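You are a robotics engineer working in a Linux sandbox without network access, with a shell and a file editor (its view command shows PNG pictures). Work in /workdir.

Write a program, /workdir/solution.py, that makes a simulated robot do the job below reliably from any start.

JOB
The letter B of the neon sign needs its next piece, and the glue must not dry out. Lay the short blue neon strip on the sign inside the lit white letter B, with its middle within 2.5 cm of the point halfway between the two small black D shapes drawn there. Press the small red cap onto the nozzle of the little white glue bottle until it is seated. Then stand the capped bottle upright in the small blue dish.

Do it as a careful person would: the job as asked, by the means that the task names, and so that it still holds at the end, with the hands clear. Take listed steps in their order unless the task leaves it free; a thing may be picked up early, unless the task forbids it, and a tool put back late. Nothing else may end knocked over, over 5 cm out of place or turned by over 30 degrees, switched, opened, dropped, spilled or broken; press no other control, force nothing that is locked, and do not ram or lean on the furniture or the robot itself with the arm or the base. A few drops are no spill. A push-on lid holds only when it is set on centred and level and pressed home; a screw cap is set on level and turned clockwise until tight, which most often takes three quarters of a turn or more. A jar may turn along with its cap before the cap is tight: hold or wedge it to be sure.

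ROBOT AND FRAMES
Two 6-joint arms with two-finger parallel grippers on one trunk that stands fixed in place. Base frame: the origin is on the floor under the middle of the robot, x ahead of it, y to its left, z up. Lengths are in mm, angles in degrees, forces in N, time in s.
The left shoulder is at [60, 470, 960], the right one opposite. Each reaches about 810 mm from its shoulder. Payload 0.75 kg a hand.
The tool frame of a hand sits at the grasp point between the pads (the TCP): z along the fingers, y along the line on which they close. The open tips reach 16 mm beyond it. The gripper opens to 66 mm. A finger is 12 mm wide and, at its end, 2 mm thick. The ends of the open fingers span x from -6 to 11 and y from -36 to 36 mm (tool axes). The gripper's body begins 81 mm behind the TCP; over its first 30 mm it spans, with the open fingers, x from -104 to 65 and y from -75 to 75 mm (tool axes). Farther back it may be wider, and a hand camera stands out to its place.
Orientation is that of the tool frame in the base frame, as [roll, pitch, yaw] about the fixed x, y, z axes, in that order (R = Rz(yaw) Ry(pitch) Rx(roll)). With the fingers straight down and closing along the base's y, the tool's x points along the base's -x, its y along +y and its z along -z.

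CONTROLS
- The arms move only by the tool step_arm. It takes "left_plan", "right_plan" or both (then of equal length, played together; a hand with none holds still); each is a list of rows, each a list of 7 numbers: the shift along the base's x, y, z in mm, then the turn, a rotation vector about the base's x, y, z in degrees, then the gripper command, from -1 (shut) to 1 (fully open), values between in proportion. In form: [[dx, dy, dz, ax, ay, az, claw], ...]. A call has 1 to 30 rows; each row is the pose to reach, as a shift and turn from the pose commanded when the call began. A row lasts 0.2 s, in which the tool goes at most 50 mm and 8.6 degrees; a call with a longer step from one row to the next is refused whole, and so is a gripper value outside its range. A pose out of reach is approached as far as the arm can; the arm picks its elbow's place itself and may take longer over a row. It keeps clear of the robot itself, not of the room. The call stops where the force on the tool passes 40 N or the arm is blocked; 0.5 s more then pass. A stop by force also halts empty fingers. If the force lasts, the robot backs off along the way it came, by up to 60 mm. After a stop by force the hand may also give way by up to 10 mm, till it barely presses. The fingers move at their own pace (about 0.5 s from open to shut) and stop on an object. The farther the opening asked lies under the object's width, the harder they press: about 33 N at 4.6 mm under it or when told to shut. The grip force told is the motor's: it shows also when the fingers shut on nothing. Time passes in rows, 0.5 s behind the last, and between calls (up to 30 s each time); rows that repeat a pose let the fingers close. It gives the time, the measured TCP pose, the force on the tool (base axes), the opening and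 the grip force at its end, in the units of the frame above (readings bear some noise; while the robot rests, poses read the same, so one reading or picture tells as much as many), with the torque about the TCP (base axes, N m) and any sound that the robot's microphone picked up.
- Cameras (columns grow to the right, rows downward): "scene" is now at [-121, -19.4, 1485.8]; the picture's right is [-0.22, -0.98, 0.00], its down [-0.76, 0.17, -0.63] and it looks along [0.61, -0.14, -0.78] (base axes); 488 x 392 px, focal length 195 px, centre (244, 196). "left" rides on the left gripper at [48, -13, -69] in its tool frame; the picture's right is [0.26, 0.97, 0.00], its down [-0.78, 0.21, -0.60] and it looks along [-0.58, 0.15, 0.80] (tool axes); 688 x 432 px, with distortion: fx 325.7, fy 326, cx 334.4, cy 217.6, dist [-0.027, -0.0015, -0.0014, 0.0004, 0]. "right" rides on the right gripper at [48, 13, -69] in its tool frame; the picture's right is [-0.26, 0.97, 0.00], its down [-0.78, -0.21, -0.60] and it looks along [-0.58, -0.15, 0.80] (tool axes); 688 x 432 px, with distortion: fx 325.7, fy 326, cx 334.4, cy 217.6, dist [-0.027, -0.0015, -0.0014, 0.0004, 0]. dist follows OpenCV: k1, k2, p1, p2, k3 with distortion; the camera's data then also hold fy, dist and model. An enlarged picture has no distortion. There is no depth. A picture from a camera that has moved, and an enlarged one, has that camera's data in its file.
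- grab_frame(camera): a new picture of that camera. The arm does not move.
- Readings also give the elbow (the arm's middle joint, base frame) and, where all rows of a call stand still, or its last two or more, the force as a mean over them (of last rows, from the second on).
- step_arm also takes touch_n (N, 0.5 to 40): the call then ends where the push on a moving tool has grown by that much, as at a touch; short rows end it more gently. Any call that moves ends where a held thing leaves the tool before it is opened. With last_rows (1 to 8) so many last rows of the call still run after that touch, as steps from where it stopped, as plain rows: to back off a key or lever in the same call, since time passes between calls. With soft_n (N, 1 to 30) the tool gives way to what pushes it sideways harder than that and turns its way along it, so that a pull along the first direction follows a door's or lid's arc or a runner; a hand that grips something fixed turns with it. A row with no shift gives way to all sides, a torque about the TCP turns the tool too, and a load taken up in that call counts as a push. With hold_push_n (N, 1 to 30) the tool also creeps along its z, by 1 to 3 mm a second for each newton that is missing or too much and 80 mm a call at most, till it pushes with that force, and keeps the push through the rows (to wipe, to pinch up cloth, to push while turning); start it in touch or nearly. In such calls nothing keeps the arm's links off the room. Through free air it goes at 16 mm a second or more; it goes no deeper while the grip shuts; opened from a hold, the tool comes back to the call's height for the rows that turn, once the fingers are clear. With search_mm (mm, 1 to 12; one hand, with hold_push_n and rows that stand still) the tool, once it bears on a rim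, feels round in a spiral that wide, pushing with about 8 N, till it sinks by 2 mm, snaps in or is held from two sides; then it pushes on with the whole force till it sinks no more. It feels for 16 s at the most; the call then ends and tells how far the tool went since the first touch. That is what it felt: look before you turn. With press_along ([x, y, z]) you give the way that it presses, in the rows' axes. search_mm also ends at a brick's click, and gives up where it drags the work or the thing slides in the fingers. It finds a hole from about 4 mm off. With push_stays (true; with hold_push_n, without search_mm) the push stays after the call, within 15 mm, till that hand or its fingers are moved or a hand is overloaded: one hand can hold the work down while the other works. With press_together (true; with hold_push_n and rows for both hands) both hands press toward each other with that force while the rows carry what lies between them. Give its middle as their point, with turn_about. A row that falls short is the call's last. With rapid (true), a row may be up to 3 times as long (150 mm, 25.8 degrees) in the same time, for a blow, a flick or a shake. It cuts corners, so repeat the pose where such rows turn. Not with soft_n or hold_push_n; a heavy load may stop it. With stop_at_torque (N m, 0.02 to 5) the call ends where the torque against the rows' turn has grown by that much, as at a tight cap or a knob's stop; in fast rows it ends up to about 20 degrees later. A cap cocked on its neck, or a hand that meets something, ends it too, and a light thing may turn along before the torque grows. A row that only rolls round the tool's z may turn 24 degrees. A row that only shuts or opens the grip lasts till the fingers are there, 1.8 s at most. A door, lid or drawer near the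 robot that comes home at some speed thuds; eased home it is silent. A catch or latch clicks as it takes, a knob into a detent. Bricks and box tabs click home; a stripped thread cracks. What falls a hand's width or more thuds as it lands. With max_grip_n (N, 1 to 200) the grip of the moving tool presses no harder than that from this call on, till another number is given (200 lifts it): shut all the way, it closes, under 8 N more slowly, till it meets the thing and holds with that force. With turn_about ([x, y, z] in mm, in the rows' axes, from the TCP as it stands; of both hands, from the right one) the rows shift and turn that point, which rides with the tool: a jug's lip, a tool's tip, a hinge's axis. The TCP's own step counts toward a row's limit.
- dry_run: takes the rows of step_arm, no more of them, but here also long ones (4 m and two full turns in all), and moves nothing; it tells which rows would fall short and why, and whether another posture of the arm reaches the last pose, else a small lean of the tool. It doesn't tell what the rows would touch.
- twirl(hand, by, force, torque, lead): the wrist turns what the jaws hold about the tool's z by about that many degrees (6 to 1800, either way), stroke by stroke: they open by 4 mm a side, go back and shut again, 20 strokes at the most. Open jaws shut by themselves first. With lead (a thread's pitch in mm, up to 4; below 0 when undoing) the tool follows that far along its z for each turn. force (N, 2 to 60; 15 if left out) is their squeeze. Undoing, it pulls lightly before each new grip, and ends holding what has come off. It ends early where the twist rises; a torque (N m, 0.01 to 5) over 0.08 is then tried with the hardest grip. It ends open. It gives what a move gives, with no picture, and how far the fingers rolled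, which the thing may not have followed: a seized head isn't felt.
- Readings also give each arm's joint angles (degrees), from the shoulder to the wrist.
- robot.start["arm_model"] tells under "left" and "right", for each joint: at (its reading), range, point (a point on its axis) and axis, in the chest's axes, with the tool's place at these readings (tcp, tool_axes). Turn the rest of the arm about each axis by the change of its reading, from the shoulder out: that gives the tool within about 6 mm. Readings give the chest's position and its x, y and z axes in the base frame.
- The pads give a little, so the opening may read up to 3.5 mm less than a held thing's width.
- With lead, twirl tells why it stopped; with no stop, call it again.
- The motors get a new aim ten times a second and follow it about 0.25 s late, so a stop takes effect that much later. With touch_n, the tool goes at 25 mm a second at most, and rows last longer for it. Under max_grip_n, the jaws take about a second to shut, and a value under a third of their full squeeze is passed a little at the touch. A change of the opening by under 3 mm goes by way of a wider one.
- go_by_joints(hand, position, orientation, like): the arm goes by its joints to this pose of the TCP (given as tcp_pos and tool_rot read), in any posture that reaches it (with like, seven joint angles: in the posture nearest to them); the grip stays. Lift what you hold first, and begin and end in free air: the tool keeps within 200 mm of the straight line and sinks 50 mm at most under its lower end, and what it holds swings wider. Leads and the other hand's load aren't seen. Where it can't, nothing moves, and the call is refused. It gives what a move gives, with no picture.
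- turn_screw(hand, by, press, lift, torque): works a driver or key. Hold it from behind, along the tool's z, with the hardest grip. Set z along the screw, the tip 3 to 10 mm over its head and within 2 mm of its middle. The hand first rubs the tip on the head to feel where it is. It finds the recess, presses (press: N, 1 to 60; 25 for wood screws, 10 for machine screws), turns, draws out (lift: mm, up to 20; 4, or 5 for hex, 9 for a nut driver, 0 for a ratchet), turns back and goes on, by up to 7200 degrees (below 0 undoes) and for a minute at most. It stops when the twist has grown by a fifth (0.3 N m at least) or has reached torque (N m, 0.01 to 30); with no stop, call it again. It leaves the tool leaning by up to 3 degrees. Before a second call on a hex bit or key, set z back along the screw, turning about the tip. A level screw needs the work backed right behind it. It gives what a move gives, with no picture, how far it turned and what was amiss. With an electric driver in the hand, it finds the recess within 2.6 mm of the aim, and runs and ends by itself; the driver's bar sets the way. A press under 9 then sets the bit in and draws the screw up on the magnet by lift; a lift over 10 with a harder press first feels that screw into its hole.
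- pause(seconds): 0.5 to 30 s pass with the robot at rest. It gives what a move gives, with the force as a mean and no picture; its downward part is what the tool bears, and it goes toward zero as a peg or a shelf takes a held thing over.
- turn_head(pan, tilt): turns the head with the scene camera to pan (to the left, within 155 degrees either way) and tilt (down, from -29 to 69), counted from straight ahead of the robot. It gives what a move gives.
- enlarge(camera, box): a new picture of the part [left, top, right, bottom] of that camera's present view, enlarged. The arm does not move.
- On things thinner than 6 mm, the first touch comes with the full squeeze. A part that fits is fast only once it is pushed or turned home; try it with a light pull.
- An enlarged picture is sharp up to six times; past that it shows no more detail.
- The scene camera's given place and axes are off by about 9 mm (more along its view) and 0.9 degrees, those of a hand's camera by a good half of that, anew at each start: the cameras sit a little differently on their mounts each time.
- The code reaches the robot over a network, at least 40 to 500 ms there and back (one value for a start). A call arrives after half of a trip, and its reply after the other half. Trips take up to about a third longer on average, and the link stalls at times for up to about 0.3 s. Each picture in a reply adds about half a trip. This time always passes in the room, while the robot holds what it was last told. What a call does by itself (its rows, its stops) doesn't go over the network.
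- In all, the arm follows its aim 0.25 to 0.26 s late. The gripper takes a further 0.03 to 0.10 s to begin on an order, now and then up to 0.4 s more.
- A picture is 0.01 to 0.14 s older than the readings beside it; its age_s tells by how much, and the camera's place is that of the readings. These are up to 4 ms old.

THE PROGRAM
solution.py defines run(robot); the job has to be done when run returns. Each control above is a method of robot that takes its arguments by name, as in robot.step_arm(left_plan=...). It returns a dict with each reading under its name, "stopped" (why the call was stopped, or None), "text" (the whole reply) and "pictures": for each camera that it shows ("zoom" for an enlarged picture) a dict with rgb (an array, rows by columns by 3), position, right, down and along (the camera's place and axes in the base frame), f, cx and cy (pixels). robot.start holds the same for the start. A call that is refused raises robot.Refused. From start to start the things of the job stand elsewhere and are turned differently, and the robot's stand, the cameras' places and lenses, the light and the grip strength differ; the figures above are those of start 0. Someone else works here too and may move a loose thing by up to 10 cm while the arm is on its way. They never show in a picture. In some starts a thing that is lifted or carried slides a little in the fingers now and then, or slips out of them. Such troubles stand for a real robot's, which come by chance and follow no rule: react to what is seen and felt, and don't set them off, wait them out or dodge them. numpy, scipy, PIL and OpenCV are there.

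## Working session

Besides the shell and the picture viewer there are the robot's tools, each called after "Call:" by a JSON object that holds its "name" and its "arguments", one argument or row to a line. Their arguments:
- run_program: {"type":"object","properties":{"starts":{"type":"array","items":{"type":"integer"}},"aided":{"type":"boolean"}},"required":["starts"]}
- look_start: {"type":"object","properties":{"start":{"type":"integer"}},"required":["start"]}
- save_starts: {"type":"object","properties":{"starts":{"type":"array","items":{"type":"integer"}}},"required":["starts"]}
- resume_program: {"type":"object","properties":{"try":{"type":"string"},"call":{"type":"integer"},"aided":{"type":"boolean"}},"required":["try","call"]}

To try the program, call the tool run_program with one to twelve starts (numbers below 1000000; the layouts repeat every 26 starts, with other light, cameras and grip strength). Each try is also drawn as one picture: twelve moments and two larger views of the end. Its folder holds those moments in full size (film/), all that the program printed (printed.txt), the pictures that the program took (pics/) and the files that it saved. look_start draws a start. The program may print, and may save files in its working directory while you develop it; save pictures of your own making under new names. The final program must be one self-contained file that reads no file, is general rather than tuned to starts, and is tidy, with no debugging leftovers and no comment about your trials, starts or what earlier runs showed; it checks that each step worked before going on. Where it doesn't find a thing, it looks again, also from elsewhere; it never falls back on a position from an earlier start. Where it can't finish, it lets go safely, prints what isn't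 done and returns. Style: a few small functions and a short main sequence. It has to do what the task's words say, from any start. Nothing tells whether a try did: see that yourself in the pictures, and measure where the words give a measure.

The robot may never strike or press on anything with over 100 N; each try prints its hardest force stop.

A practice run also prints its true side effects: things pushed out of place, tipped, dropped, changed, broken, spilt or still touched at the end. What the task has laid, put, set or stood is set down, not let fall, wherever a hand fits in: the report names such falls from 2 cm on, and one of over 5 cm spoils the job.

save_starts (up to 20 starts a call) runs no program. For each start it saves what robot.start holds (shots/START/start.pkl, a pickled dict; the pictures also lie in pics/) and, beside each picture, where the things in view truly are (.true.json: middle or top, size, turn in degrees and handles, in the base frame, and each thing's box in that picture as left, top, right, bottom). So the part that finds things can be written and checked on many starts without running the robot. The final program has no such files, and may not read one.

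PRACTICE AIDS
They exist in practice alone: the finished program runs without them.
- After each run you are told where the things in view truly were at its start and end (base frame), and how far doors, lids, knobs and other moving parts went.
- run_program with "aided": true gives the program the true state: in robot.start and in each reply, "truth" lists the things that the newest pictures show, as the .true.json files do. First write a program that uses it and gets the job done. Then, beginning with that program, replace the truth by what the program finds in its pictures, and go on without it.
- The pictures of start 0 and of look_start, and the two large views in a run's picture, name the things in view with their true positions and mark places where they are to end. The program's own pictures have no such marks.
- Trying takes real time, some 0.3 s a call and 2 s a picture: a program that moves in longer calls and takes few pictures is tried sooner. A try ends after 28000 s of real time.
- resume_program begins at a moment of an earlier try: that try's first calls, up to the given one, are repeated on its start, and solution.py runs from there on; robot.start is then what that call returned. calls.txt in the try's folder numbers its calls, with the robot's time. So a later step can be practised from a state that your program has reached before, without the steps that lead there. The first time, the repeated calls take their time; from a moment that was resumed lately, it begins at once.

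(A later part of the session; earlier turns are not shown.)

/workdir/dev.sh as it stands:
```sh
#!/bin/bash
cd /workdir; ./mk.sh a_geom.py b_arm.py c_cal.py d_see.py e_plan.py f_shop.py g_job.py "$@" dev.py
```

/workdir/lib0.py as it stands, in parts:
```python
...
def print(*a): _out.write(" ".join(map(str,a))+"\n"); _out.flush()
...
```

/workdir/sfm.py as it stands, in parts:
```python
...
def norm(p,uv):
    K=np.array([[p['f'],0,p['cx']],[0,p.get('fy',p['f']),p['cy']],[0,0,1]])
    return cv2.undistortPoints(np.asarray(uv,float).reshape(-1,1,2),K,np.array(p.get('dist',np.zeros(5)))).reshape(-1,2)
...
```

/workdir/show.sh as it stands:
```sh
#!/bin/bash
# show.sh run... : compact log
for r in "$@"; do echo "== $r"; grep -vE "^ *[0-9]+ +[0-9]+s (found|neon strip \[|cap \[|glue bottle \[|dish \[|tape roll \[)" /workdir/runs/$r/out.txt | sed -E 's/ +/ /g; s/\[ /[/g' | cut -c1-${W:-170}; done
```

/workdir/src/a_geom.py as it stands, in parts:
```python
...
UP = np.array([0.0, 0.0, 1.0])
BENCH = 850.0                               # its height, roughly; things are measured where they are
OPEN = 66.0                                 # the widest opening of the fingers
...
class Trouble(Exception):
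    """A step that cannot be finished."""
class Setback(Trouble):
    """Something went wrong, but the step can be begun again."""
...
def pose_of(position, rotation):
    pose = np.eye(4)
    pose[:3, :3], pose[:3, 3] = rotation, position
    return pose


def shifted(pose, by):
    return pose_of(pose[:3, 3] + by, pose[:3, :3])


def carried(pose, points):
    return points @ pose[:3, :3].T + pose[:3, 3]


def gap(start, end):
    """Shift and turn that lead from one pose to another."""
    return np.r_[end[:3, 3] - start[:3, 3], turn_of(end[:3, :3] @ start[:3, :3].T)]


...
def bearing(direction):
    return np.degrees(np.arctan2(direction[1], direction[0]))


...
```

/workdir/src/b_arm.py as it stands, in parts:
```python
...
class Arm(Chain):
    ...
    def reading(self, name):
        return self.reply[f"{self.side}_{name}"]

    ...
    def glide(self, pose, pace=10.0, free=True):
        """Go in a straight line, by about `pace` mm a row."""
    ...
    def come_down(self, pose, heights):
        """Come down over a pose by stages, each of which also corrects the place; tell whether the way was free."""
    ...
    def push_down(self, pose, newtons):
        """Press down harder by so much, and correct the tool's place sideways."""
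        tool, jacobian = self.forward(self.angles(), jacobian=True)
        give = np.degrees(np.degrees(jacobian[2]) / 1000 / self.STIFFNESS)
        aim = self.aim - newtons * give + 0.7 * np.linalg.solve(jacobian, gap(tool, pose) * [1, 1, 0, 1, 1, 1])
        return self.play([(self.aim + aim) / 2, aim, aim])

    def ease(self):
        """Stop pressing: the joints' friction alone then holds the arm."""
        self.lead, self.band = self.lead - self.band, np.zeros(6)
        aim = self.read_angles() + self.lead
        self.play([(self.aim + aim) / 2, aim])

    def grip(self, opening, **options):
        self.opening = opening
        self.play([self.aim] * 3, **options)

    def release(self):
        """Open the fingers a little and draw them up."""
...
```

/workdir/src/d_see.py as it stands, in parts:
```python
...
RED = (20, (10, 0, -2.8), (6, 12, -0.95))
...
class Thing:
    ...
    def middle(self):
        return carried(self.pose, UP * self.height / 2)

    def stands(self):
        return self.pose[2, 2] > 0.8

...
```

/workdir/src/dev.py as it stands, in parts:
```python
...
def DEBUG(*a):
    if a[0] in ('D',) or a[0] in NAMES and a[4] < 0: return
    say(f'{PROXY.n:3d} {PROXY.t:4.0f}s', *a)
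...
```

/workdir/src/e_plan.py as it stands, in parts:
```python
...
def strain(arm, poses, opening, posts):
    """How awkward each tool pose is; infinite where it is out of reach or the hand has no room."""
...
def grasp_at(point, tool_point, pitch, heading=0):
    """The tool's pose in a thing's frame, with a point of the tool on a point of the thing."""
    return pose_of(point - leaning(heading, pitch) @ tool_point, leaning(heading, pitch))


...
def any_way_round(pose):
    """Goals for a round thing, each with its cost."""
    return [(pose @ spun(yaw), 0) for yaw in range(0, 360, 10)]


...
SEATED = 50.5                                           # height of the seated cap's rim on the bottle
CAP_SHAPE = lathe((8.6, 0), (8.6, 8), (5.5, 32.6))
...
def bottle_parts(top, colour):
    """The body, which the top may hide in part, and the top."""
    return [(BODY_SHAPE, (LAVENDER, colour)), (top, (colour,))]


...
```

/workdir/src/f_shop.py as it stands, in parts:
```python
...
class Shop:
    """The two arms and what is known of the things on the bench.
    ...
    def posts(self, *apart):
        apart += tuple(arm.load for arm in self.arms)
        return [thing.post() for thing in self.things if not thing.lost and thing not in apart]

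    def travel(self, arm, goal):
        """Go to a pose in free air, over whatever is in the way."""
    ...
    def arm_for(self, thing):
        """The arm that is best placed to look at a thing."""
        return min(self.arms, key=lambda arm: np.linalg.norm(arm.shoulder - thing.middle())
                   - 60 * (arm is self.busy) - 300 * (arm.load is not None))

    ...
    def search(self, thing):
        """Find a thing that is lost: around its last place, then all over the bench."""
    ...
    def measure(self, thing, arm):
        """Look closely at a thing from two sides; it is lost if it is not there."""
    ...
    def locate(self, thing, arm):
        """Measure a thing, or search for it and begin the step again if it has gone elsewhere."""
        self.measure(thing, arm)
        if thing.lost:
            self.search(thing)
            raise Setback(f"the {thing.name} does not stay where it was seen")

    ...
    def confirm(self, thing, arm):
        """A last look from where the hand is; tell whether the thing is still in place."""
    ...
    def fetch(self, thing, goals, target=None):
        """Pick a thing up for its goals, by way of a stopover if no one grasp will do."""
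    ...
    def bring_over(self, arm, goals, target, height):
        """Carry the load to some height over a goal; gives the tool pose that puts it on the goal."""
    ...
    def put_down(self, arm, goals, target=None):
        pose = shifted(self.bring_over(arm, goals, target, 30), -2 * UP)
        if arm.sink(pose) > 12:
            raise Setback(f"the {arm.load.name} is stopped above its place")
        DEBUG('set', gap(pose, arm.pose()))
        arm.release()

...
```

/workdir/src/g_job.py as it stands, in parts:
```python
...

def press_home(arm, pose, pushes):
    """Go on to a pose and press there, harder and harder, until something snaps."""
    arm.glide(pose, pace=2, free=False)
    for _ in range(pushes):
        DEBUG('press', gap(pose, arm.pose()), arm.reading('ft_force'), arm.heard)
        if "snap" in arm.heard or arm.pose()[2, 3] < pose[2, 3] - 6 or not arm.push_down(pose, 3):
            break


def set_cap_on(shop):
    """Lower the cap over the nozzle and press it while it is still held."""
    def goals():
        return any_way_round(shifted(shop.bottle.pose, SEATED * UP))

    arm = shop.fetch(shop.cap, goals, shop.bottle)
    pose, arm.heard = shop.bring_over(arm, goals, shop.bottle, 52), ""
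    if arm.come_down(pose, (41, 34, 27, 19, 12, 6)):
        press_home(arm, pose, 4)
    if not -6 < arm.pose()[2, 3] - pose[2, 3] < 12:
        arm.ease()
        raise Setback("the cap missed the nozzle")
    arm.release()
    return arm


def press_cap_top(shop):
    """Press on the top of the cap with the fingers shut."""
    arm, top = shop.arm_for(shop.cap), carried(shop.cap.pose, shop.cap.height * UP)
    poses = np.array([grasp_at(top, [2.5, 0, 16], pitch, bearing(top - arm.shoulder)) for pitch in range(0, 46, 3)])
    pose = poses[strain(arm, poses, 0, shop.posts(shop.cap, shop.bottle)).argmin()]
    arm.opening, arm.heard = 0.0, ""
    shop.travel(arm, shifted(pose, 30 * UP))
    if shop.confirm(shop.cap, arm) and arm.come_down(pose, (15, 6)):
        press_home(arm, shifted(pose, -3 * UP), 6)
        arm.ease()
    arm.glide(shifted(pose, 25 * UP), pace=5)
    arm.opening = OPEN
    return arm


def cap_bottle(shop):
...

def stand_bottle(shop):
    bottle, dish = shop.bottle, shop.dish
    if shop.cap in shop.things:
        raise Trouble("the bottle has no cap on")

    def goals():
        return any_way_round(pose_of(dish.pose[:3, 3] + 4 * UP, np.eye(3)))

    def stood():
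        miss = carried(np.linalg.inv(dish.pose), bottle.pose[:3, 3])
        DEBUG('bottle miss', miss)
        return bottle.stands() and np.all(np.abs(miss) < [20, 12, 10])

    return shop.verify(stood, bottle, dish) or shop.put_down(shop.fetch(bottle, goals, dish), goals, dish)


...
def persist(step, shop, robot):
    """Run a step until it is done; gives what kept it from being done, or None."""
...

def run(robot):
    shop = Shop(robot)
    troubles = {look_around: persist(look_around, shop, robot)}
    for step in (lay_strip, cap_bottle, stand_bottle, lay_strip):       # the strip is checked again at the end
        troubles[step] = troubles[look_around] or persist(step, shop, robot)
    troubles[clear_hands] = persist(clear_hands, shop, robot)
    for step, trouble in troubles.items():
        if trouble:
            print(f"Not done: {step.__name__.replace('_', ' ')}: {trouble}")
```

```bash
cd /workdir && python3 - <<'EOF'
s=open('src/g_job.py').read()
a=s.index('def press_home'); b=s.index('def stand_bottle')
s=s[:a]+'''def press_home(arm, pose, pushes):
    """Go on to a pose and press there, harder and harder, until something snaps; gives the height that is left."""
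    arm.glide(pose, pace=2, free=False)
    for _ in range(pushes):
        DEBUG('press', gap(pose, arm.pose()), arm.reading('ft_force'), arm.heard)
        if "snap" in arm.heard or arm.pose()[2, 3] < pose[2, 3] - 6 or not arm.push_down(pose, 3):
            break
    return arm.pose()[2, 3] - pose[2, 3]


def set_cap_on(shop):
    """Lower the cap over the nozzle and press it while it is held; tell whether it snapped home."""
    cap, bottle = shop.cap, shop.bottle

    def goals():
        return any_way_round(shifted(bottle.pose, SEATED * UP))

    arm = shop.fetch(cap, goals, bottle)
    pose, arm.heard = shop.bring_over(arm, goals, bottle, 52), ""
    if not (arm.come_down(pose, (41, 34, 27, 19, 12, 6)) and -6 < press_home(arm, pose, PUSHES) < 12 or "snap" in arm.heard):
        arm.ease()
        raise Setback("the cap missed the nozzle")
    arm.release()
    shop.measure(cap, arm)
    miss = cap.pose[:3, 3] - bottle.pose[:3, 3] - SEATED * UP
    DEBUG('cap miss', miss, arm.heard)
    if "snap" not in arm.heard and (cap.lost or np.linalg.norm(miss) > 18):
        raise Setback("the cap is not on the nozzle")
    shop.things.remove(cap)                 # from here on it is a part of the bottle
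    bottle.parts = bottle_parts(CAP_SHAPE + SEATED * UP, RED)
    bottle.pose, bottle.lost = shifted(bottle.pose, miss * [1, 1, 0]), cap.lost
    return "snap" in arm.heard


def press_cap_top(shop):
    """Press on the top of the cap with the fingers shut; tell whether it is seated."""
    bottle, arm = shop.bottle, shop.arm_for(shop.bottle)
    shop.locate(bottle, arm)
    top = carried(bottle.pose, bottle.height * UP)
    poses = np.array([grasp_at(top, [2.5, 0, 16], pitch, bearing(top - arm.shoulder)) for pitch in range(0, 46, 3)])
    pose = poses[strain(arm, poses, 0, shop.posts(bottle)).argmin()]
    shop.travel(arm, shifted(pose, 30 * UP))
    if not shop.confirm(bottle, arm):
        raise Setback("the glue bottle does not stay where it was seen")
    arm.grip(0)
    arm.heard = ""
    seated = arm.come_down(pose, (18, 9)) and -3 < press_home(arm, pose, 6) < 1
    arm.ease()
    arm.glide(shifted(pose, 25 * UP), pace=5)
    arm.grip(OPEN)
    return seated or "snap" in arm.heard


def cap_bottle(shop):
    bottle = shop.bottle
    shop.search(bottle)
    if not bottle.stands():
        places = shop.places(bottle, pose_of([*bottle.middle()[:2], BENCH], np.eye(3)))
        return shop.put_down(shop.fetch(bottle, lambda: places), lambda: places)
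    return set_cap_on(shop) if shop.cap in shop.things else press_cap_top(shop)


'''+s[b:]
s=s.replace('''    if shop.cap in shop.things:
        raise Trouble("the bottle has no cap on")

''','''
''')
a=s.index('def run(robot)')
s=s[:a]+'''def run(robot):
    shop, troubles = Shop(robot), {}
    # Each step with the one that it needs; the strip is checked again at the end.
    for step, needed in ((look_around, None), (lay_strip, look_around), (cap_bottle, look_around),
                         (stand_bottle, cap_bottle), (lay_strip, look_around), (clear_hands, None)):
        troubles[step] = troubles.get(needed) or persist(step, shop, robot)
    for step, trouble in troubles.items():
        if trouble:
            print(f"Not done: {step.__name__.replace('_', ' ')}: {trouble}")
'''
open('src/g_job.py','w').write(s)
EOF
echo 'PUSHES = 4' > src/x4.py; ./dev.sh x4.py; sed -n '/^def stand_bottle/,/^def clear_hands/p' src/g_job.py
```

```text
def stand_bottle(shop):
    bottle, dish = shop.bottle, shop.dish

    def goals():
        return any_way_round(pose_of(dish.pose[:3, 3] + 4 * UP, np.eye(3)))

    def stood():
        miss = carried(np.linalg.inv(dish.pose), bottle.pose[:3, 3])
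        DEBUG('bottle miss', miss)
        return bottle.stands() and np.all(np.abs(miss) < [20, 12, 10])

    return shop.verify(stood, bottle, dish) or shop.put_down(shop.fetch(bottle, goals, dish), goals, dish)


def clear_hands(shop):
```

Call:
{"name": "run_program", "arguments": {
  "starts": [8,11,12,13,14,16],
  "aided": true
}}

```text
start 8: the program ran to its end; ended at 330 s after 161 calls; force stops 0; side effects: none; picture: runs/019_start8/film.png
truly, at the start (base frame, mm): blue neon piece middle [628.0, 80.0, 860.0], turned 0.0 degrees; neon sign middle [628.0, -326.0, 857.0], turned -90.0 degrees; glue bottle middle [433.0, 175.0, 890.0], turned 67.0 degrees; dish for end caps top [445.0, 341.0, 854.0], turned 115.0 degrees; glue cap middle [430.0, 40.0, 866.0], turned -90.0 degrees; tube of solder wire middle [550.0, 470.0, 857.0], turned -4.0 degrees; nearly used up roll of clear tape middle [622.0, 178.0, 873.0], turned -90.0 degrees; yellow and black pliers middle [672.0, -71.0, 859.0], turned -67.0 degrees; short jack lead middle [629.0, 266.0, 852.0]; grinding wheel middle [423.0, 645.0, 915.0], turned to 0.0 degrees (shut 0.0, open 360.0); longer bendable neon piece middle [584.0, -282.0, 860.0], turned -96.0 degrees; iron cord middle [667.0, 240.0, 888.0]
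truly, at the end (base frame, mm): blue neon piece middle [563.0, -11.0, 860.0], turned -27.0 degrees; neon sign middle [628.0, -326.0, 857.0], turned -90.0 degrees; glue bottle middle [443.0, 340.0, 894.0], turned 88.0 degrees; dish for end caps top [445.0, 341.0, 854.0], turned 115.0 degrees; glue cap middle [443.0, 340.0, 921.0], turned -54.0 degrees; silicone end cap middle [400.0, -293.0, 857.0], turned -120.0 degrees; neon flex end middle [410.0, -426.0, 865.0]; segment middle [581.0, -315.0, 860.0], turned to 0.0 degrees (shut -60.0, open 60.0); segment middle [582.0, -304.0, 860.0], turned to 0.0 degrees (shut -60.0, open 60.0); segment middle [583.0, -294.0, 860.0], turned to 0.0 degrees (shut -60.0, open 60.0); longer bendable neon piece middle [584.0, -282.0, 860.0], turned -96.0 degrees; grinding wheel middle [423.0, 645.0, 915.0], turned to 0.0 degrees (shut 0.0, open 360.0)
truly, parts that move: grinding wheel turns from 0 (shut) to 360 (open) degrees: 0 at the start, 0 to 0 on the way, 0 at the end; segment turns from -60 (shut) to 60 (open) degrees: 0 at the start, 0 to 0 on the way, 0 at the end; segment turns from -60 (shut) to 60 (open) degrees: 0 at the start, 0 to 0 on the way, 0 at the end; segment turns from -60 (shut) to 60 (open) degrees: 0 at the start, 0 to 0 on the way, 0 at the end; moving handle of the orange side pliers turns from 0 (shut) to 32 (open) degrees: 0 at the start, 0 to 0 on the way, 0 at the end; moving handle of the yellow and black pliers turns from 0 (shut) to 32 (open) degrees: -0 at the start, -0 to -0 on the way, -0 at the end; soldering station switch turns from -12 (shut) to 12 (open) degrees: 12 at the start, 12 to 12 on the way, 12 at the end; temperature dial turns from 0 (shut) to 270 (open) degrees: 180 at the start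, 180 to 180 on the way, 180 at the end

start 11: the program ran to its end; ended at 1244 s after 648 calls; force stops 0; side effects: none; picture: runs/019_start11/film.png
truly, at the start (base frame, mm): blue neon piece middle [578.0, 80.0, 860.0], turned 0.0 degrees; neon sign middle [578.0, -326.0, 857.0], turned -90.0 degrees; glue bottle middle [420.0, 130.0, 890.0], turned -90.0 degrees; dish for end caps top [424.0, 220.0, 854.0], turned 8.0 degrees; glue cap middle [380.0, 40.0, 866.0], turned -90.0 degrees; nearly used up roll of clear tape middle [572.0, 178.0, 873.0], turned -90.0 degrees; silicone end cap middle [350.0, -293.0, 857.0], turned -120.0 degrees; yellow bottle top middle [576.0, 198.0, 855.0], turned -90.0 degrees; short jack lead middle [579.0, 266.0, 852.0]; iron cord middle [617.0, 240.0, 888.0]; power jack with screw terminals middle [612.0, 271.0, 856.0], turned 160.0 degrees; yellow and black pliers middle [622.0, -71.0, 859.0], turned -67.0 degrees; longer bendable neon piece middle [534.0, -282.0, 860.0], turned -96.0 degrees; tube of solder wire middle [500.0, 470.0, 857.0], turned -4.0 degrees; moving handle of the yellow and black pliers middle [637.0, -58.0, 859.0], turned to -0.0 degrees (shut 0.0, open 32.0); orange side pliers middle [655.0, 322.0, 855.0], turned 11.0 degrees
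truly, at the end (base frame, mm): blue neon piece middle [516.0, -12.0, 860.0], turned -18.0 degrees; neon sign middle [578.0, -326.0, 857.0], turned -90.0 degrees; glue bottle middle [423.0, 220.0, 894.0], turned -75.0 degrees; dish for end caps top [424.0, 220.0, 854.0], turned 8.0 degrees; silicone end cap middle [350.0, -293.0, 857.0], turned -120.0 degrees; glue cap middle [423.0, 220.0, 921.0], turned -59.0 degrees; neon flex end middle [360.0, -426.0, 865.0]; segment middle [531.0, -315.0, 860.0], turned to -0.0 degrees (shut -60.0, open 60.0); segment middle [532.0, -304.0, 860.0], turned to -0.0 degrees (shut -60.0, open 60.0); segment middle [533.0, -294.0, 860.0], turned to 0.0 degrees (shut -60.0, open 60.0); longer bendable neon piece middle [534.0, -282.0, 860.0], turned -96.0 degrees; tube of solder wire middle [500.0, 470.0, 857.0], turned -4.0 degrees; grinding wheel middle [373.0, 645.0, 915.0], turned to 0.0 degrees (shut 0.0, open 360.0); short jack lead middle [579.0, 266.0, 852.0]; nearly used up roll of clear tape middle [572.0, 178.0, 873.0], turned -90.0 degrees; iron cord middle [617.0, 240.0, 888.0]
truly, parts that move: moving handle of the yellow and black pliers turns from 0 (shut) to 32 (open) degrees: -0 at the start, -0 to -0 on the way, 0 at the end; grinding wheel turns from 0 (shut) to 360 (open) degrees: 0 at the start, 0 to 0 on the way, 0 at the end; moving handle of the orange side pliers turns from 0 (shut) to 32 (open) degrees: 0 at the start, 0 to 0 on the way, 0 at the end; segment turns from -60 (shut) to 60 (open) degrees: 0 at the start, 0 to 0 on the way, 0 at the end; segment turns from -60 (shut) to 60 (open) degrees: 0 at the start, 0 to 0 on the way, 0 at the end; soldering station switch turns from -12 (shut) to 12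 (open) degrees: 12 at the start, 12 to 12 on the way, 12 at the end; temperature dial turns from 0 (shut) to 270 (open) degrees: 180 at the start, 180 to 180 on the way, 180 at the end; moving handle of the black side pliers turns from 0 (shut) to 32 (open) degrees: 0 at the start, 0 to 0 on the way, 0 at the end
Not done: lay strip: it does not hold

start 12: the program ran to its end; ended at 360 s after 177 calls; force stops 0; side effects: none; picture: runs/019_start12/film.png
truly, at the start (base frame, mm): blue neon piece middle [578.0, -20.0, 860.0], turned 0.0 degrees; neon sign middle [578.0, -426.0, 857.0], turned -90.0 degrees; glue bottle middle [420.0, 30.0, 890.0], turned -90.0 degrees; dish for end caps top [390.0, 131.0, 854.0], turned 74.0 degrees; glue cap middle [380.0, -60.0, 866.0], turned -90.0 degrees; silicone end cap middle [350.0, -393.0, 857.0], turned -120.0 degrees; nearly used up roll of clear tape middle [572.0, 78.0, 873.0], turned -90.0 degrees; yellow and black pliers middle [622.0, -171.0, 859.0], turned -67.0 degrees; longer bendable neon piece middle [534.0, -382.0, 860.0], turned -96.0 degrees; short jack lead middle [579.0, 166.0, 852.0]; moving handle of the yellow and black pliers middle [637.0, -158.0, 859.0], turned to -0.0 degrees (shut 0.0, open 32.0); iron cord middle [617.0, 140.0, 888.0]; power jack with screw terminals middle [612.0, 171.0, 856.0], turned 160.0 degrees; black side pliers middle [672.0, -243.0, 859.0], turned -93.0 degrees; tube of solder wire middle [500.0, 370.0, 857.0], turned -4.0 degrees; neon flex end middle [360.0, -526.0, 865.0]
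truly, at the end (base frame, mm): blue neon piece middle [511.0, -109.0, 860.0], turned 16.0 degrees; neon sign middle [578.0, -426.0, 857.0], turned -90.0 degrees; glue bottle middle [387.0, 133.0, 894.0], turned -95.0 degrees; dish for end caps top [390.0, 131.0, 854.0], turned 74.0 degrees; silicone end cap middle [350.0, -393.0, 857.0], turned -120.0 degrees; glue cap middle [387.0, 133.0, 921.0], turned -104.0 degrees; grinding wheel middle [373.0, 545.0, 915.0], turned to 0.0 degrees (shut 0.0, open 360.0); neon flex end middle [360.0, -526.0, 865.0]; tube of solder wire middle [500.0, 370.0, 857.0], turned -4.0 degrees; longer bendable neon piece middle [534.0, -382.0, 860.0], turned -96.0 degrees; segment middle [533.0, -394.0, 860.0], turned to 0.0 degrees (shut -60.0, open 60.0); segment middle [532.0, -404.0, 860.0], turned to 0.0 degrees (shut -60.0, open 60.0); segment middle [531.0, -415.0, 860.0], turned to 0.0 degrees (shut -60.0, open 60.0); short jack lead middle [579.0, 166.0, 852.0]
truly, parts that move: moving handle of the yellow and black pliers turns from 0 (shut) to 32 (open) degrees: -0 at the start, -0 to -0 on the way, -0 at the end; grinding wheel turns from 0 (shut) to 360 (open) degrees: 0 at the start, 0 to 0 on the way, 0 at the end; moving handle of the orange side pliers turns from 0 (shut) to 32 (open) degrees: 0 at the start, 0 to 0 on the way, 0 at the end; soldering station switch turns from -12 (shut) to 12 (open) degrees: 12 at the start, 12 to 12 on the way, 12 at the end; temperature dial turns from 0 (shut) to 270 (open) degrees: 180 at the start, 180 to 180 on the way, 180 at the end; segment turns from -60 (shut) to 60 (open) degrees: 0 at the start, 0 to 0 on the way, 0 at the end; segment turns from -60 (shut) to 60 (open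) degrees: 0 at the start, 0 to 0 on the way, 0 at the end; segment turns from -60 (shut) to 60 (open) degrees: 0 at the start, 0 to 0 on the way, 0 at the end

start 13: the program ran to its end; ended at 345 s after 161 calls; force stops 0; side effects: none; picture: runs/019_start13/film.png
truly, at the start (base frame, mm): blue neon piece middle [578.0, -20.0, 860.0], turned 0.0 degrees; neon sign middle [578.0, -426.0, 857.0], turned -90.0 degrees; glue bottle middle [372.0, 83.0, 890.0], turned 135.0 degrees; dish for end caps top [413.0, 165.0, 854.0], turned 162.0 degrees; glue cap middle [380.0, -60.0, 866.0], turned -90.0 degrees; nearly used up roll of clear tape middle [572.0, 78.0, 873.0], turned -90.0 degrees; tube of solder wire middle [500.0, 370.0, 857.0], turned -4.0 degrees; short jack lead middle [579.0, 166.0, 852.0]; iron cord middle [617.0, 140.0, 888.0]; power jack with screw terminals middle [612.0, 171.0, 856.0], turned 160.0 degrees; silicone end cap middle [350.0, -393.0, 857.0], turned -120.0 degrees; cap of the black marker middle [538.0, 507.0, 986.0], turned -152.0 degrees; grinding wheel middle [373.0, 545.0, 915.0], turned to 0.0 degrees (shut 0.0, open 360.0); orange side pliers middle [655.0, 222.0, 855.0], turned 11.0 degrees; moving handle of the orange side pliers middle [643.0, 242.0, 855.0], turned to 0.0 degrees (shut 0.0, open 32.0); yellow and black pliers middle [622.0, -171.0, 859.0], turned -67.0 degrees
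truly, at the end (base frame, mm): blue neon piece middle [517.0, -110.0, 860.0], turned 13.0 degrees; neon sign middle [578.0, -426.0, 857.0], turned -90.0 degrees; glue bottle middle [411.0, 166.0, 894.0], turned 148.0 degrees; dish for end caps top [413.0, 165.0, 854.0], turned 162.0 degrees; silicone end cap middle [350.0, -393.0, 857.0], turned -120.0 degrees; glue cap middle [411.0, 166.0, 921.0], turned -66.0 degrees; grinding wheel middle [373.0, 545.0, 915.0], turned to 0.0 degrees (shut 0.0, open 360.0); neon flex end middle [360.0, -526.0, 865.0]; tube of solder wire middle [500.0, 370.0, 857.0], turned -4.0 degrees; longer bendable neon piece middle [534.0, -382.0, 860.0], turned -96.0 degrees; segment middle [533.0, -394.0, 860.0], turned to 0.0 degrees (shut -60.0, open 60.0); segment middle [532.0, -404.0, 860.0], turned to 0.0 degrees (shut -60.0, open 60.0); segment middle [531.0, -415.0, 860.0], turned to 0.0 degrees (shut -60.0, open 60.0); short jack lead middle [579.0, 166.0, 852.0]
truly, parts that move: grinding wheel turns from 0 (shut) to 360 (open) degrees: 0 at the start, 0 to 0 on the way, 0 at the end; moving handle of the orange side pliers turns from 0 (shut) to 32 (open) degrees: 0 at the start, 0 to 0 on the way, 0 at the end; soldering station switch turns from -12 (shut) to 12 (open) degrees: 12 at the start, 12 to 12 on the way, 12 at the end; temperature dial turns from 0 (shut) to 270 (open) degrees: 180 at the start, 180 to 180 on the way, 180 at the end; moving handle of the yellow and black pliers turns from 0 (shut) to 32 (open) degrees: -0 at the start, -0 to -0 on the way, -0 at the end; segment turns from -60 (shut) to 60 (open) degrees: 0 at the start, 0 to 0 on the way, 0 at the end; segment turns from -60 (shut) to 60 (open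) degrees: 0 at the start, 0 to 0 on the way, 0 at the end; segment turns from -60 (shut) to 60 (open) degrees: 0 at the start, 0 to 0 on the way, 0 at the end

start 14: the program ran to its end; ended at 355 s after 163 calls; force stops 0; side effects: none; picture: runs/019_start14/film.png
truly, at the start (base frame, mm): blue neon piece middle [528.0, 30.0, 860.0], turned 0.0 degrees; neon sign middle [528.0, -376.0, 857.0], turned -90.0 degrees; glue bottle middle [363.0, 100.0, 890.0], turned 41.0 degrees; dish for end caps top [391.0, 188.0, 854.0], turned 147.0 degrees; glue cap middle [330.0, -10.0, 866.0], turned -90.0 degrees; nearly used up roll of clear tape middle [522.0, 128.0, 873.0], turned -90.0 degrees; silicone end cap middle [300.0, -343.0, 857.0], turned -120.0 degrees; yellow bottle top middle [526.0, 148.0, 855.0], turned -90.0 degrees; short jack lead middle [529.0, 216.0, 852.0]; iron cord middle [567.0, 190.0, 888.0]; yellow and black pliers middle [572.0, -121.0, 859.0], turned -67.0 degrees; power jack with screw terminals middle [562.0, 221.0, 856.0], turned 160.0 degrees; tube of solder wire middle [450.0, 420.0, 857.0], turned -4.0 degrees; moving handle of the yellow and black pliers middle [587.0, -108.0, 859.0], turned to -0.0 degrees (shut 0.0, open 32.0); orange side pliers middle [605.0, 272.0, 855.0], turned 11.0 degrees; moving handle of the orange side pliers middle [593.0, 292.0, 855.0], turned to 0.0 degrees (shut 0.0, open 32.0)
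truly, at the end (base frame, mm): blue neon piece middle [465.0, -61.0, 860.0], turned -24.0 degrees; neon sign middle [528.0, -376.0, 857.0], turned -90.0 degrees; glue bottle middle [389.0, 186.0, 894.0], turned 57.0 degrees; dish for end caps top [391.0, 188.0, 854.0], turned 147.0 degrees; silicone end cap middle [300.0, -343.0, 857.0], turned -120.0 degrees; glue cap middle [389.0, 186.0, 921.0], turned -60.0 degrees; neon flex end middle [310.0, -476.0, 865.0]; tube of solder wire middle [450.0, 420.0, 857.0], turned -4.0 degrees; longer bendable neon piece middle [484.0, -332.0, 860.0], turned -96.0 degrees; segment middle [483.0, -344.0, 860.0], turned to 0.0 degrees (shut -60.0, open 60.0); segment middle [482.0, -354.0, 860.0], turned to 0.0 degrees (shut -60.0, open 60.0); segment middle [481.0, -365.0, 860.0], turned to 0.0 degrees (shut -60.0, open 60.0); grinding wheel middle [323.0, 595.0, 915.0], turned to 0.0 degrees (shut 0.0, open 360.0); short jack lead middle [529.0, 216.0, 852.0]; nearly used up roll of clear tape middle [522.0, 128.0, 873.0], turned -90.0 degrees; iron cord middle [567.0, 190.0, 888.0]
truly, parts that move: moving handle of the yellow and black pliers turns from 0 (shut) to 32 (open) degrees: -0 at the start, -0 to -0 on the way, -0 at the end; moving handle of the orange side pliers turns from 0 (shut) to 32 (open) degrees: 0 at the start, 0 to 0 on the way, 0 at the end; grinding wheel turns from 0 (shut) to 360 (open) degrees: 0 at the start, 0 to 0 on the way, 0 at the end; segment turns from -60 (shut) to 60 (open) degrees: 0 at the start, 0 to 0 on the way, 0 at the end; soldering station switch turns from -12 (shut) to 12 (open) degrees: 12 at the start, 12 to 12 on the way, 12 at the end; temperature dial turns from 0 (shut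) to 270 (open) degrees: 180 at the start, 180 to 180 on the way, 180 at the end; segment turns from -60 (shut) to 60 (open) degrees: 0 at the start, 0 to 0 on the way, 0 at the end; segment turns from -60 (shut) to 60 (open) degrees: 0 at the start, 0 to 0 on the way, 0 at the end

start 16: the program ran to its end; ended at 331 s after 156 calls; force stops 0; side effects: none; picture: runs/019_start16/film.png
truly, at the start (base frame, mm): blue neon piece middle [578.0, -120.0, 860.0], turned 0.0 degrees; neon sign middle [578.0, -526.0, 857.0], turned -90.0 degrees; glue bottle middle [379.0, -18.0, 890.0], turned -88.0 degrees; dish for end caps top [398.0, 141.0, 854.0], turned 98.0 degrees; glue cap middle [380.0, -160.0, 866.0], turned -90.0 degrees; silicone end cap middle [350.0, -493.0, 857.0], turned -120.0 degrees; yellow and black pliers middle [622.0, -271.0, 859.0], turned -67.0 degrees; moving handle of the yellow and black pliers middle [637.0, -258.0, 859.0], turned to -0.0 degrees (shut 0.0, open 32.0); nearly used up roll of clear tape middle [572.0, -22.0, 873.0], turned -90.0 degrees; tube of solder wire middle [500.0, 270.0, 857.0], turned -4.0 degrees; short jack lead middle [579.0, 66.0, 852.0]; iron cord middle [617.0, 40.0, 888.0]; black side pliers middle [672.0, -343.0, 859.0], turned -93.0 degrees; power jack with screw terminals middle [612.0, 71.0, 856.0], turned 160.0 degrees; grinding wheel middle [373.0, 445.0, 915.0], turned to 0.0 degrees (shut 0.0, open 360.0); moving handle of the black side pliers middle [690.0, -344.0, 859.0], turned to 0.0 degrees (shut 0.0, open 32.0)
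truly, at the end (base frame, mm): blue neon piece middle [514.0, -209.0, 860.0], turned 12.0 degrees; neon sign middle [578.0, -526.0, 857.0], turned -90.0 degrees; glue bottle middle [397.0, 141.0, 894.0], turned -69.0 degrees; dish for end caps top [398.0, 141.0, 854.0], turned 98.0 degrees; grinding wheel middle [373.0, 445.0, 915.0], turned to 0.0 degrees (shut 0.0, open 360.0); glue cap middle [397.0, 141.0, 921.0], turned -66.0 degrees; silicone end cap middle [350.0, -493.0, 857.0], turned -120.0 degrees; cap of the black marker middle [538.0, 407.0, 986.0], turned -152.0 degrees; cap of the white paint marker middle [547.0, 426.0, 1006.0], turned -155.0 degrees; tube of solder wire middle [500.0, 270.0, 857.0], turned -4.0 degrees; cap of the green capped pen middle [588.0, 423.0, 1000.0], turned -169.0 degrees; white pen cup top [568.0, 388.0, 854.0], turned -90.0 degrees; neon flex end middle [361.0, -626.0, 865.0]; longer bendable neon piece middle [534.0, -482.0, 860.0], turned -96.0 degrees
truly, parts that move: moving handle of the yellow and black pliers turns from 0 (shut) to 32 (open) degrees: -0 at the start, -0 to -0 on the way, -0 at the end; grinding wheel turns from 0 (shut) to 360 (open) degrees: 0 at the start, 0 to 0 on the way, 0 at the end; moving handle of the black side pliers turns from 0 (shut) to 32 (open) degrees: 0 at the start, 0 to 0 on the way, 0 at the end; moving handle of the orange side pliers turns from 0 (shut) to 32 (open) degrees: 0 at the start, 0 to 0 on the way, 0 at the end; temperature dial turns from 0 (shut) to 270 (open) degrees: 180 at the start, 180 to 180 on the way, 180 at the end; soldering station switch turns from -12 (shut) to 12 (open) degrees: 12 at the start, 12 to 12 on the way, 12 at the end; segment turns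 from -60 (shut) to 60 (open) degrees: 0 at the start, 0 to 0 on the way, 0 at the end; segment turns from -60 (shut) to 60 (open) degrees: 0 at the start, 0 to 0 on the way, 0 at the end
```

```bash
cd /workdir && grep -HE "RESULT|SETBACK|TROUBLE|STOPPED|FORCE|thud" runs/019_start*/out.txt | cut -c6-150; for s in 8 12 13 14 16; do echo == $s; grep -E "down|eased|gripped|in hand|set " runs/019_start$s/out.txt | sed -E 's/ +/ /g' | cut -c1-190; done; W=150 ./show.sh 019_start11 | head -50
```

```text
019_start11/out.txt: 85  185s SETBACK the letter B cannot be found
019_start11/out.txt:   FORCE 182 [27.8, -18.9, 0.7]
019_start11/out.txt:   FORCE 611 [18.8, -26.9, 7.9]
019_start11/out.txt:RESULT strip [ 3. -9.  3.] tilt 0 cap [ 0.  0. 27.] bottle [-1.  0. 40.]
019_start12/out.txt:RESULT strip [-2. -6.  3.] tilt 0 cap [ 0.  0. 27.] bottle [-3.  2. 40.]
019_start13/out.txt:RESULT strip [ 4. -7.  3.] tilt 0 cap [ 0.  0. 27.] bottle [-2.  1. 40.]
019_start14/out.txt:RESULT strip [ 2. -8.  3.] tilt 0 cap [ 0.  0. 27.] bottle [-2. -2. 40.]
019_start16/out.txt:RESULT strip [ 1. -6.  3.] tilt 0 cap [ 0.  0. 27.] bottle [-1.  0. 40.]
019_start8/out.txt:RESULT strip [ 0. -8.  3.] tilt 0 cap [ 0.  0. 27.] bottle [-2. -1. 40.]
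== 8
 57 129s down [ 0.38 -0.39 0.72 0.22 -0.37 -0.15]
 58 130s eased [ 0.58 -0.19 0.82 0.3 -0.39 -0.19]
 59 132s gripped [ 0.17 -1. 1.41 0.43 -0.52 -0.26] 7.4 25.2
 64 142s set [ 0.52 -0.41 1.91 -0.28 -0.73 -0.13]
 90 195s down [ 0.78 -0.38 2.06 -0.53 -0.47 -0.42]
 91 196s eased [ 1.09 -1.37 2.29 -0.83 -0.57 -0.44]
 92 198s gripped [ 0.99 -0.77 2.17 -0.61 -0.53 -0.62] 19.5 19.3
 96 205s in hand cap [-0.57 0.51 0.65 0.36 0.53 0. ] [0.74] [0.8] vs true [ 6. -0.4 -2.3] tilt 0/0 vs true [ 7. -0.5 -2.8] tilt 0/1
131 268s down [ 0.74 -0.5 -1.66 -0. -0.01 -0.05]
132 269s eased [ 0.34 -1.09 -2.96 -0.16 0.11 -0.05]
133 272s gripped [ 0.14 -0.79 -2.47 -0.1 0.19 0.05] 29.6 16.2
137 278s in hand glue bottle [-1.04 0.54 -0.32 -0.29 -1.85 -0. ] [0.65] [0.66] vs true [ 5.8 -0.7 -2. ] tilt 0/1 vs true [ 5.7 -0.3 -1.7] tilt 0/2
140 283s set [ 0.09 -0.33 1.16 -0.17 -0.2 0.2 ]
== 12
 56 133s down [ 0.46 0.47 -0.22 0.2 -0.27 0.11]
 57 134s eased [ 0.46 1.3 1.98 0.27 -0.24 0.09]
 58 136s gripped [ 0.96 1.28 2.56 0.26 -0.45 0.02] 7.3 25.9
 64 148s set [-0.55 0.77 1.18 -0.29 -0.11 -0.12]
 88 194s down [-0.03 0.6 1.95 0.32 -0.11 0.09]
 89 196s eased [-0.26 0.61 1.94 0.1 -0.08 0.05]
 90 198s gripped [-0.17 1.33 3.45 0.15 -0. 0.2 ] 18.7 19.5
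 94 204s in hand cap [-2.09 0.55 -1.62 -1.86 0.8 -0. ] [0.68] [0.82] vs true [ 3.9 1.1 -6.4] tilt 2/0 vs true [ 4.6 2.3 -4. ] tilt 2/2
144 296s down [-0.61 -0.63 -2.21 0.19 -0.35 0.14]
145 298s eased [-0.57 0.54 -1.15 0.54 -0.29 0.05]
146 300s gripped [-0.85 -0.54 -0.65 0.4 -0.43 0.06] 29.8 15.8
150 305s in hand glue bottle [-1.27 0.64 5.16 -0.07 -0.96 -0. ] [0.42] [0.63] vs true [ 1.4 -1.9 1.7] tilt 0/0 vs true [ 3. -2.7 -3.1] tilt 0/1
156 314s set [ 0.56 -0.6 -0.2 -0.1 -0.12 -0.37]
== 13
 56 138s down [ 0.34 2.02 2.23 0.01 -0.96 0.37]
 57 139s eased [ 0.35 2.39 1.93 0.21 -0.8 0.35]
 58 141s gripped [ 0.04 2.49 1.83 0.29 -0.78 0.41] 7.7 19.7
 65 155s set [ 2.13 0.82 4.14 0.79 -1. -0.09]
 90 207s down [ 0.02 -0.95 1.77 0.05 -0.03 0.03]
 91 208s eased [-0.09 -0.76 2.27 0.09 -0.1 -0.33]
 92 210s gripped [ 0.14 -1.35 2.65 -0.07 -0.22 -0.22] 19.1 20.0
 96 217s in hand cap [-0.71 0.42 0.01 -0.78 1.73 0. ] [0.74] [0.79] vs true [-0.1 2.8 -1.7] tilt 1/0 vs true [ 0.8 2. -1.4] tilt 1/1
130 283s down [ 0.3 0.3 -3.16 0.08 -0.29 0.09]
131 284s eased [ 0.49 1.01 -3.65 0.36 -0.32 -0.01]
132 286s gripped [ 1.11 0.13 -3.19 0.05 -0.57 -0. ] 29.7 16.0
136 291s in hand glue bottle [-1.8 0.15 1.37 -0.49 -0.98 -0. ] [0.63] [0.66] vs true [-1.4 3.4 2.5] tilt 1/0 vs true [-0.7 2.5 1.2] tilt 1/1
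139 297s set [-0.19 0.53 1.67 -0.18 -0.07 0.37]
== 14
 57 137s down [ 0.04 0.17 0.25 0.15 -0.56 0.08]
 58 138s eased [ 0.05 0.02 0.22 0.18 -0.87 0.05]
 59 141s gripped [-0.73 -1.31 -0.23 -0.02 -0.64 -0.14] 7.0 22.7
 66 154s set [ 2.33 -2.83 2.89 -0.86 -0.91 -0.31]
 93 215s down [ 0.36 0.75 1.35 0.03 -0.06 0.5 ]
 94 216s eased [ 1.06 0.27 2.33 -0.01 -0.18 0.71]
 95 218s gripped [ 1.07 -0.14 2.75 -0.06 -0.1 0.59] 18.8 20.3
 99 225s in hand cap [-0.91 -0.15 1.09 -1.23 0.12 -0. ] [0.76] [0.85] vs true [ 1.2 0.5 -1. ] tilt 1/0 vs true [ 1.5 -0.7 -2. ] tilt 1/1
131 290s down [ 0.43 -0.09 -2.83 -0.2 0.17 0.09]
132 291s eased [ 0.13 0.1 -3.02 -0.17 0.31 0.19]
133 293s gripped [ 0.43 -0.2 -2.52 -0.17 0.31 0.18] 29.8 15.6
137 298s in hand glue bottle [-1.97 0.09 0.47 -0.25 -1.47 -0. ] [0.62] [0.63] vs true [ 1.2 0.3 -0.3] tilt 0/1 vs true [ 1.8 -0.4 -0.8] tilt 0/2
140 304s set [-0.23 -1.9 0.02 -0.3 0.11 -0.17]
== 16
 54 131s down [ 0.29 -0.19 -0.84 0.08 -0.04 -0.1 ]
 55 132s eased [ 0.8 0.01 0.17 0.16 0.06 -0.06]
 56 134s gripped [ 1.9 -0.48 0.76 -0.01 -0.15 -0.05] 7.0 16.6
 61 144s set [ 1.8 -0.21 1.19 0.24 -0.66 0.04]
 85 193s down [-0.2 0.07 0.08 -0.04 -0.2 -0.09]
 86 194s eased [-0.21 0.07 0.07 -0.03 -0.19 -0.39]
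 87 196s gripped [-0.21 0.17 0.28 -0.03 -0.19 -0.39] 19.6 21.6
 91 203s in hand cap [-0.89 -0.13 0.46 0.38 0.09 -0. ] [0.79] [0.84] vs true [ 1.6 2.8 -2.2] tilt 0/0 vs true [ 2.3 3.5 -2.5] tilt 0/1
124 267s down [ 0.95 0.94 -2.88 -0.2 0.24 -0.21]
125 268s eased [ 0.54 1.23 -2.86 -0.21 0.46 -0.26]
126 270s gripped [ 1.06 0.64 -2.46 -0.38 0.35 -0.25] 29.8 16.2
130 276s in hand glue bottle [-2.22 0.41 0.86 0.66 -1.54 -0. ] [0.46] [0.53] vs true [ 0.6 1.6 -2.5] tilt 1/1 vs true [ 2.1 1.4 -2.8] tilt 1/2
133 282s set [ 0.72 -1.04 0.23 -0.35 -0.38 -0.16]
== 019_start11
 85 185s SETBACK the letter B cannot be found
 85 185s strip miss [65.94 87.52 8.46]
 85 185s move neon strip left cost 4.39 pitch 36.0 36.0 slack 58.15 55.43 [43. 45. 62. -29. 47. 52.] [52. 47. 61. -26. 44. 46.]
 85 185s move neon strip left cost 4.39 pitch 36.0 36.0 slack 58.15 55.43 [43. 45. 62. -29. 47. 52.] [52. 47. 61. -26. 44. 46.]
 93 205s measure neon strip left [573.86 82.92 863.33] shift [-0.96 0.15 0.87 0. 0. 0.45] [0.51 0.75] vs true [-4.1 2.9 9.3] tilt 0/0
 93 205s move neon strip left cost 4.41 pitch 36.0 36.0 slack 58.23 55.43 [44. 45. 62. -29. 47. 53.] [52. 47. 61. -26. 44. 46.]
 96 210s confirm neon strip shift [-2.08 0.32 0.12] 0.71 0.67 vs true [-6.2 3.2 9.5] tilt 0/0
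 99 215s down [0.5 -0.28 -0.91 -0.27 -0.3 -0.14]
100 216s eased [0.4 -0.28 -0.71 -0.27 -0.3 -0.14]
101 218s gripped [0.27 -2.02 -0.77 -0.51 -0.48 -0.53] 7.0 20.7
108 234s set [4.2 -4.38 10.66 -1.67 -1.57 -0.45]
111 238s strip miss [4.65 -4.91 8.85]
111 238s move neon strip left cost 4.09 pitch 36.0 36.0 slack 53.01 55.43 [51. 46. 59. -22. 43. 37.] [52. 47. 61. -26. 44. 46.]
111 238s move neon strip left cost 4.09 pitch 36.0 36.0 slack 53.01 55.43 [51. 46. 59. -22. 43. 37.] [52. 47. 61. -26. 44. 46.]
116 250s measure neon strip left [516.9 -11.14 863.16] shift [3.38 -1.48 0.31 0. 0. 0.17] [0.58 0.78] vs true [-3.1 1.9 9.2] tilt 0/0
116 250s move neon strip left cost 4.2 pitch 39.0 39.0 slack 58.76 57.42 [51. 46. 62. -26. 39. 41.] [54. 47. 61. -34. 44. 57.]
119 255s confirm neon strip shift [-1.31 0.8 -0.21] 0.62 0.46 vs true [-4.4 2.7 8.9] tilt 0/0
122 260s down [-0.32 0.64 -0.78 0.23 -0.15 -0.15]
123 262s eased [-0.39 1.48 0.07 0.55 -0.17 -0.08]
124 264s gripped [-1.36 1.42 -0.19 0.69 -0.02 0.09] 7.4 20.1
131 277s set [1.84 -2.88 9.9 -1.13 -1.5 -0.27]
134 281s strip miss [2.28 -3.26 8.16]
134 281s move neon strip left cost 4.42 pitch 36.0 36.0 slack 50.64 55.43 [52. 47. 58. -25. 46. 45.] [52. 47. 61. -26. 44. 46.]
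134 281s move neon strip left cost 4.42 pitch 36.0 36.0 slack 50.64 55.43 [52. 47. 58. -25. 46. 45.] [52. 47. 61. -26. 44. 46.]
139 294s measure neon strip left [511.55 -8.2 863.28] shift [0.39 -0.19 1.12 0. 0. 1.23] [0.57 0.74] vs true [-3.5 2.8 9.3] tilt 0/0
139 294s move neon strip left cost 4.55 pitch 39.0 39.0 slack 57.29 57.42 [53. 46. 61. -31. 43. 51.] [54. 47. 61. -34. 44. 57.]
142 298s confirm neon strip shift [-1.12 0.52 -0.04] 0.71 0.55 vs true [-4.6 3.3 9.2] tilt 0/0
145 303s down [-0.48 0.34 -1.07 -0.08 0.08 -0.11]
146 304s eased [-1.38 1. -0.78 0.01 0.47 0.11]
147 306s gripped [-0.57 0.99 -0.04 -0.13 0.28 0.35] 7.0 19.9
154 319s set [1.74 -1.95 9.9 -0.74 -0.98 -0.14]
157 324s strip miss [2.04 -2.2 8.05]
157 324s move neon strip left cost 4.38 pitch 36.0 36.0 slack 51.49 55.43 [52. 47. 59. -25. 46. 45.] [52. 47. 61. -26. 44. 46.]
157 324s move neon strip left cost 4.38 pitch 36.0 36.0 slack 51.49 55.43 [52. 47. 59. -25. 46. 45.] [52. 47. 61. -26. 44. 46.]
162 336s measure neon strip left [511.55 -6.51 862.95] shift [0.63 0.44 0.9 0. 0. 1.54] [0.56 0.75] vs true [-3.5 2.5 9. ] tilt 0/0
162 336s move neon strip left cost 4.54 pitch 36.0 36.0 slack 49.57 55.43 [52. 47. 58. -26. 47. 47.] [52. 47. 61. -26. 44. 46.]
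165 341s confirm neon strip shift [-1.1 0.66 0.04] 0.77 0.64 vs true [-4.6 3.1 9. ] tilt 0/0
168 346s down [-0.39 0.81 -0.77 0.25 0.09 -0.01]
169 347s eased [-0.27 1.11 -0.42 0.47 -0.07 -0.03]
170 349s gripped [-0.8 -0.35 0.83 0.34 0.08 -0.23] 7.0 20.4
177 362s set [2.57 -1.74 9.43 -0.57 -0.69 0.16]
180 366s strip miss [2.81 -1.91 7.53]
 FORCE 182 [27.8, -18.9, 0.7]
185 377s measure neon strip left [512.78 -7.83 862.98] shift [1.1 -1.18 1.46 0. 0. 1.71] [0.58 0.78] vs true [-3.2 2.2 9. ] tilt 0/0
185 377s strip miss [3.91 -3.08 8.98]
185 377s move neon strip left cost 4.2 pitch 36.0 36.0 slack 52.67 55.43 [52. 46. 59. -23. 44. 40.] [52. 47. 61. -26. 44. 46.]
185 377s move neon strip left cost 4.2 pitch 36.0 36.0 slack 52.67 55.43 [52. 46. 59. -23. 44. 40.] [52. 47. 61. -26. 44. 46.]
190 389s measure neon strip left [512.93 -7.56 863.09] shift [0.14 0.28 0.11 0. 0. -0.1 ] [0.54 0.78] vs true [-3.1 2.4 9.1] tilt 0/0
190 389s move neon strip left cost 4.18 pitch 36.0 36.0 slack 52.88 55.43 [51. 46. 59. -23. 44. 40.] [52. 47. 61. -26. 44. 46.]
```

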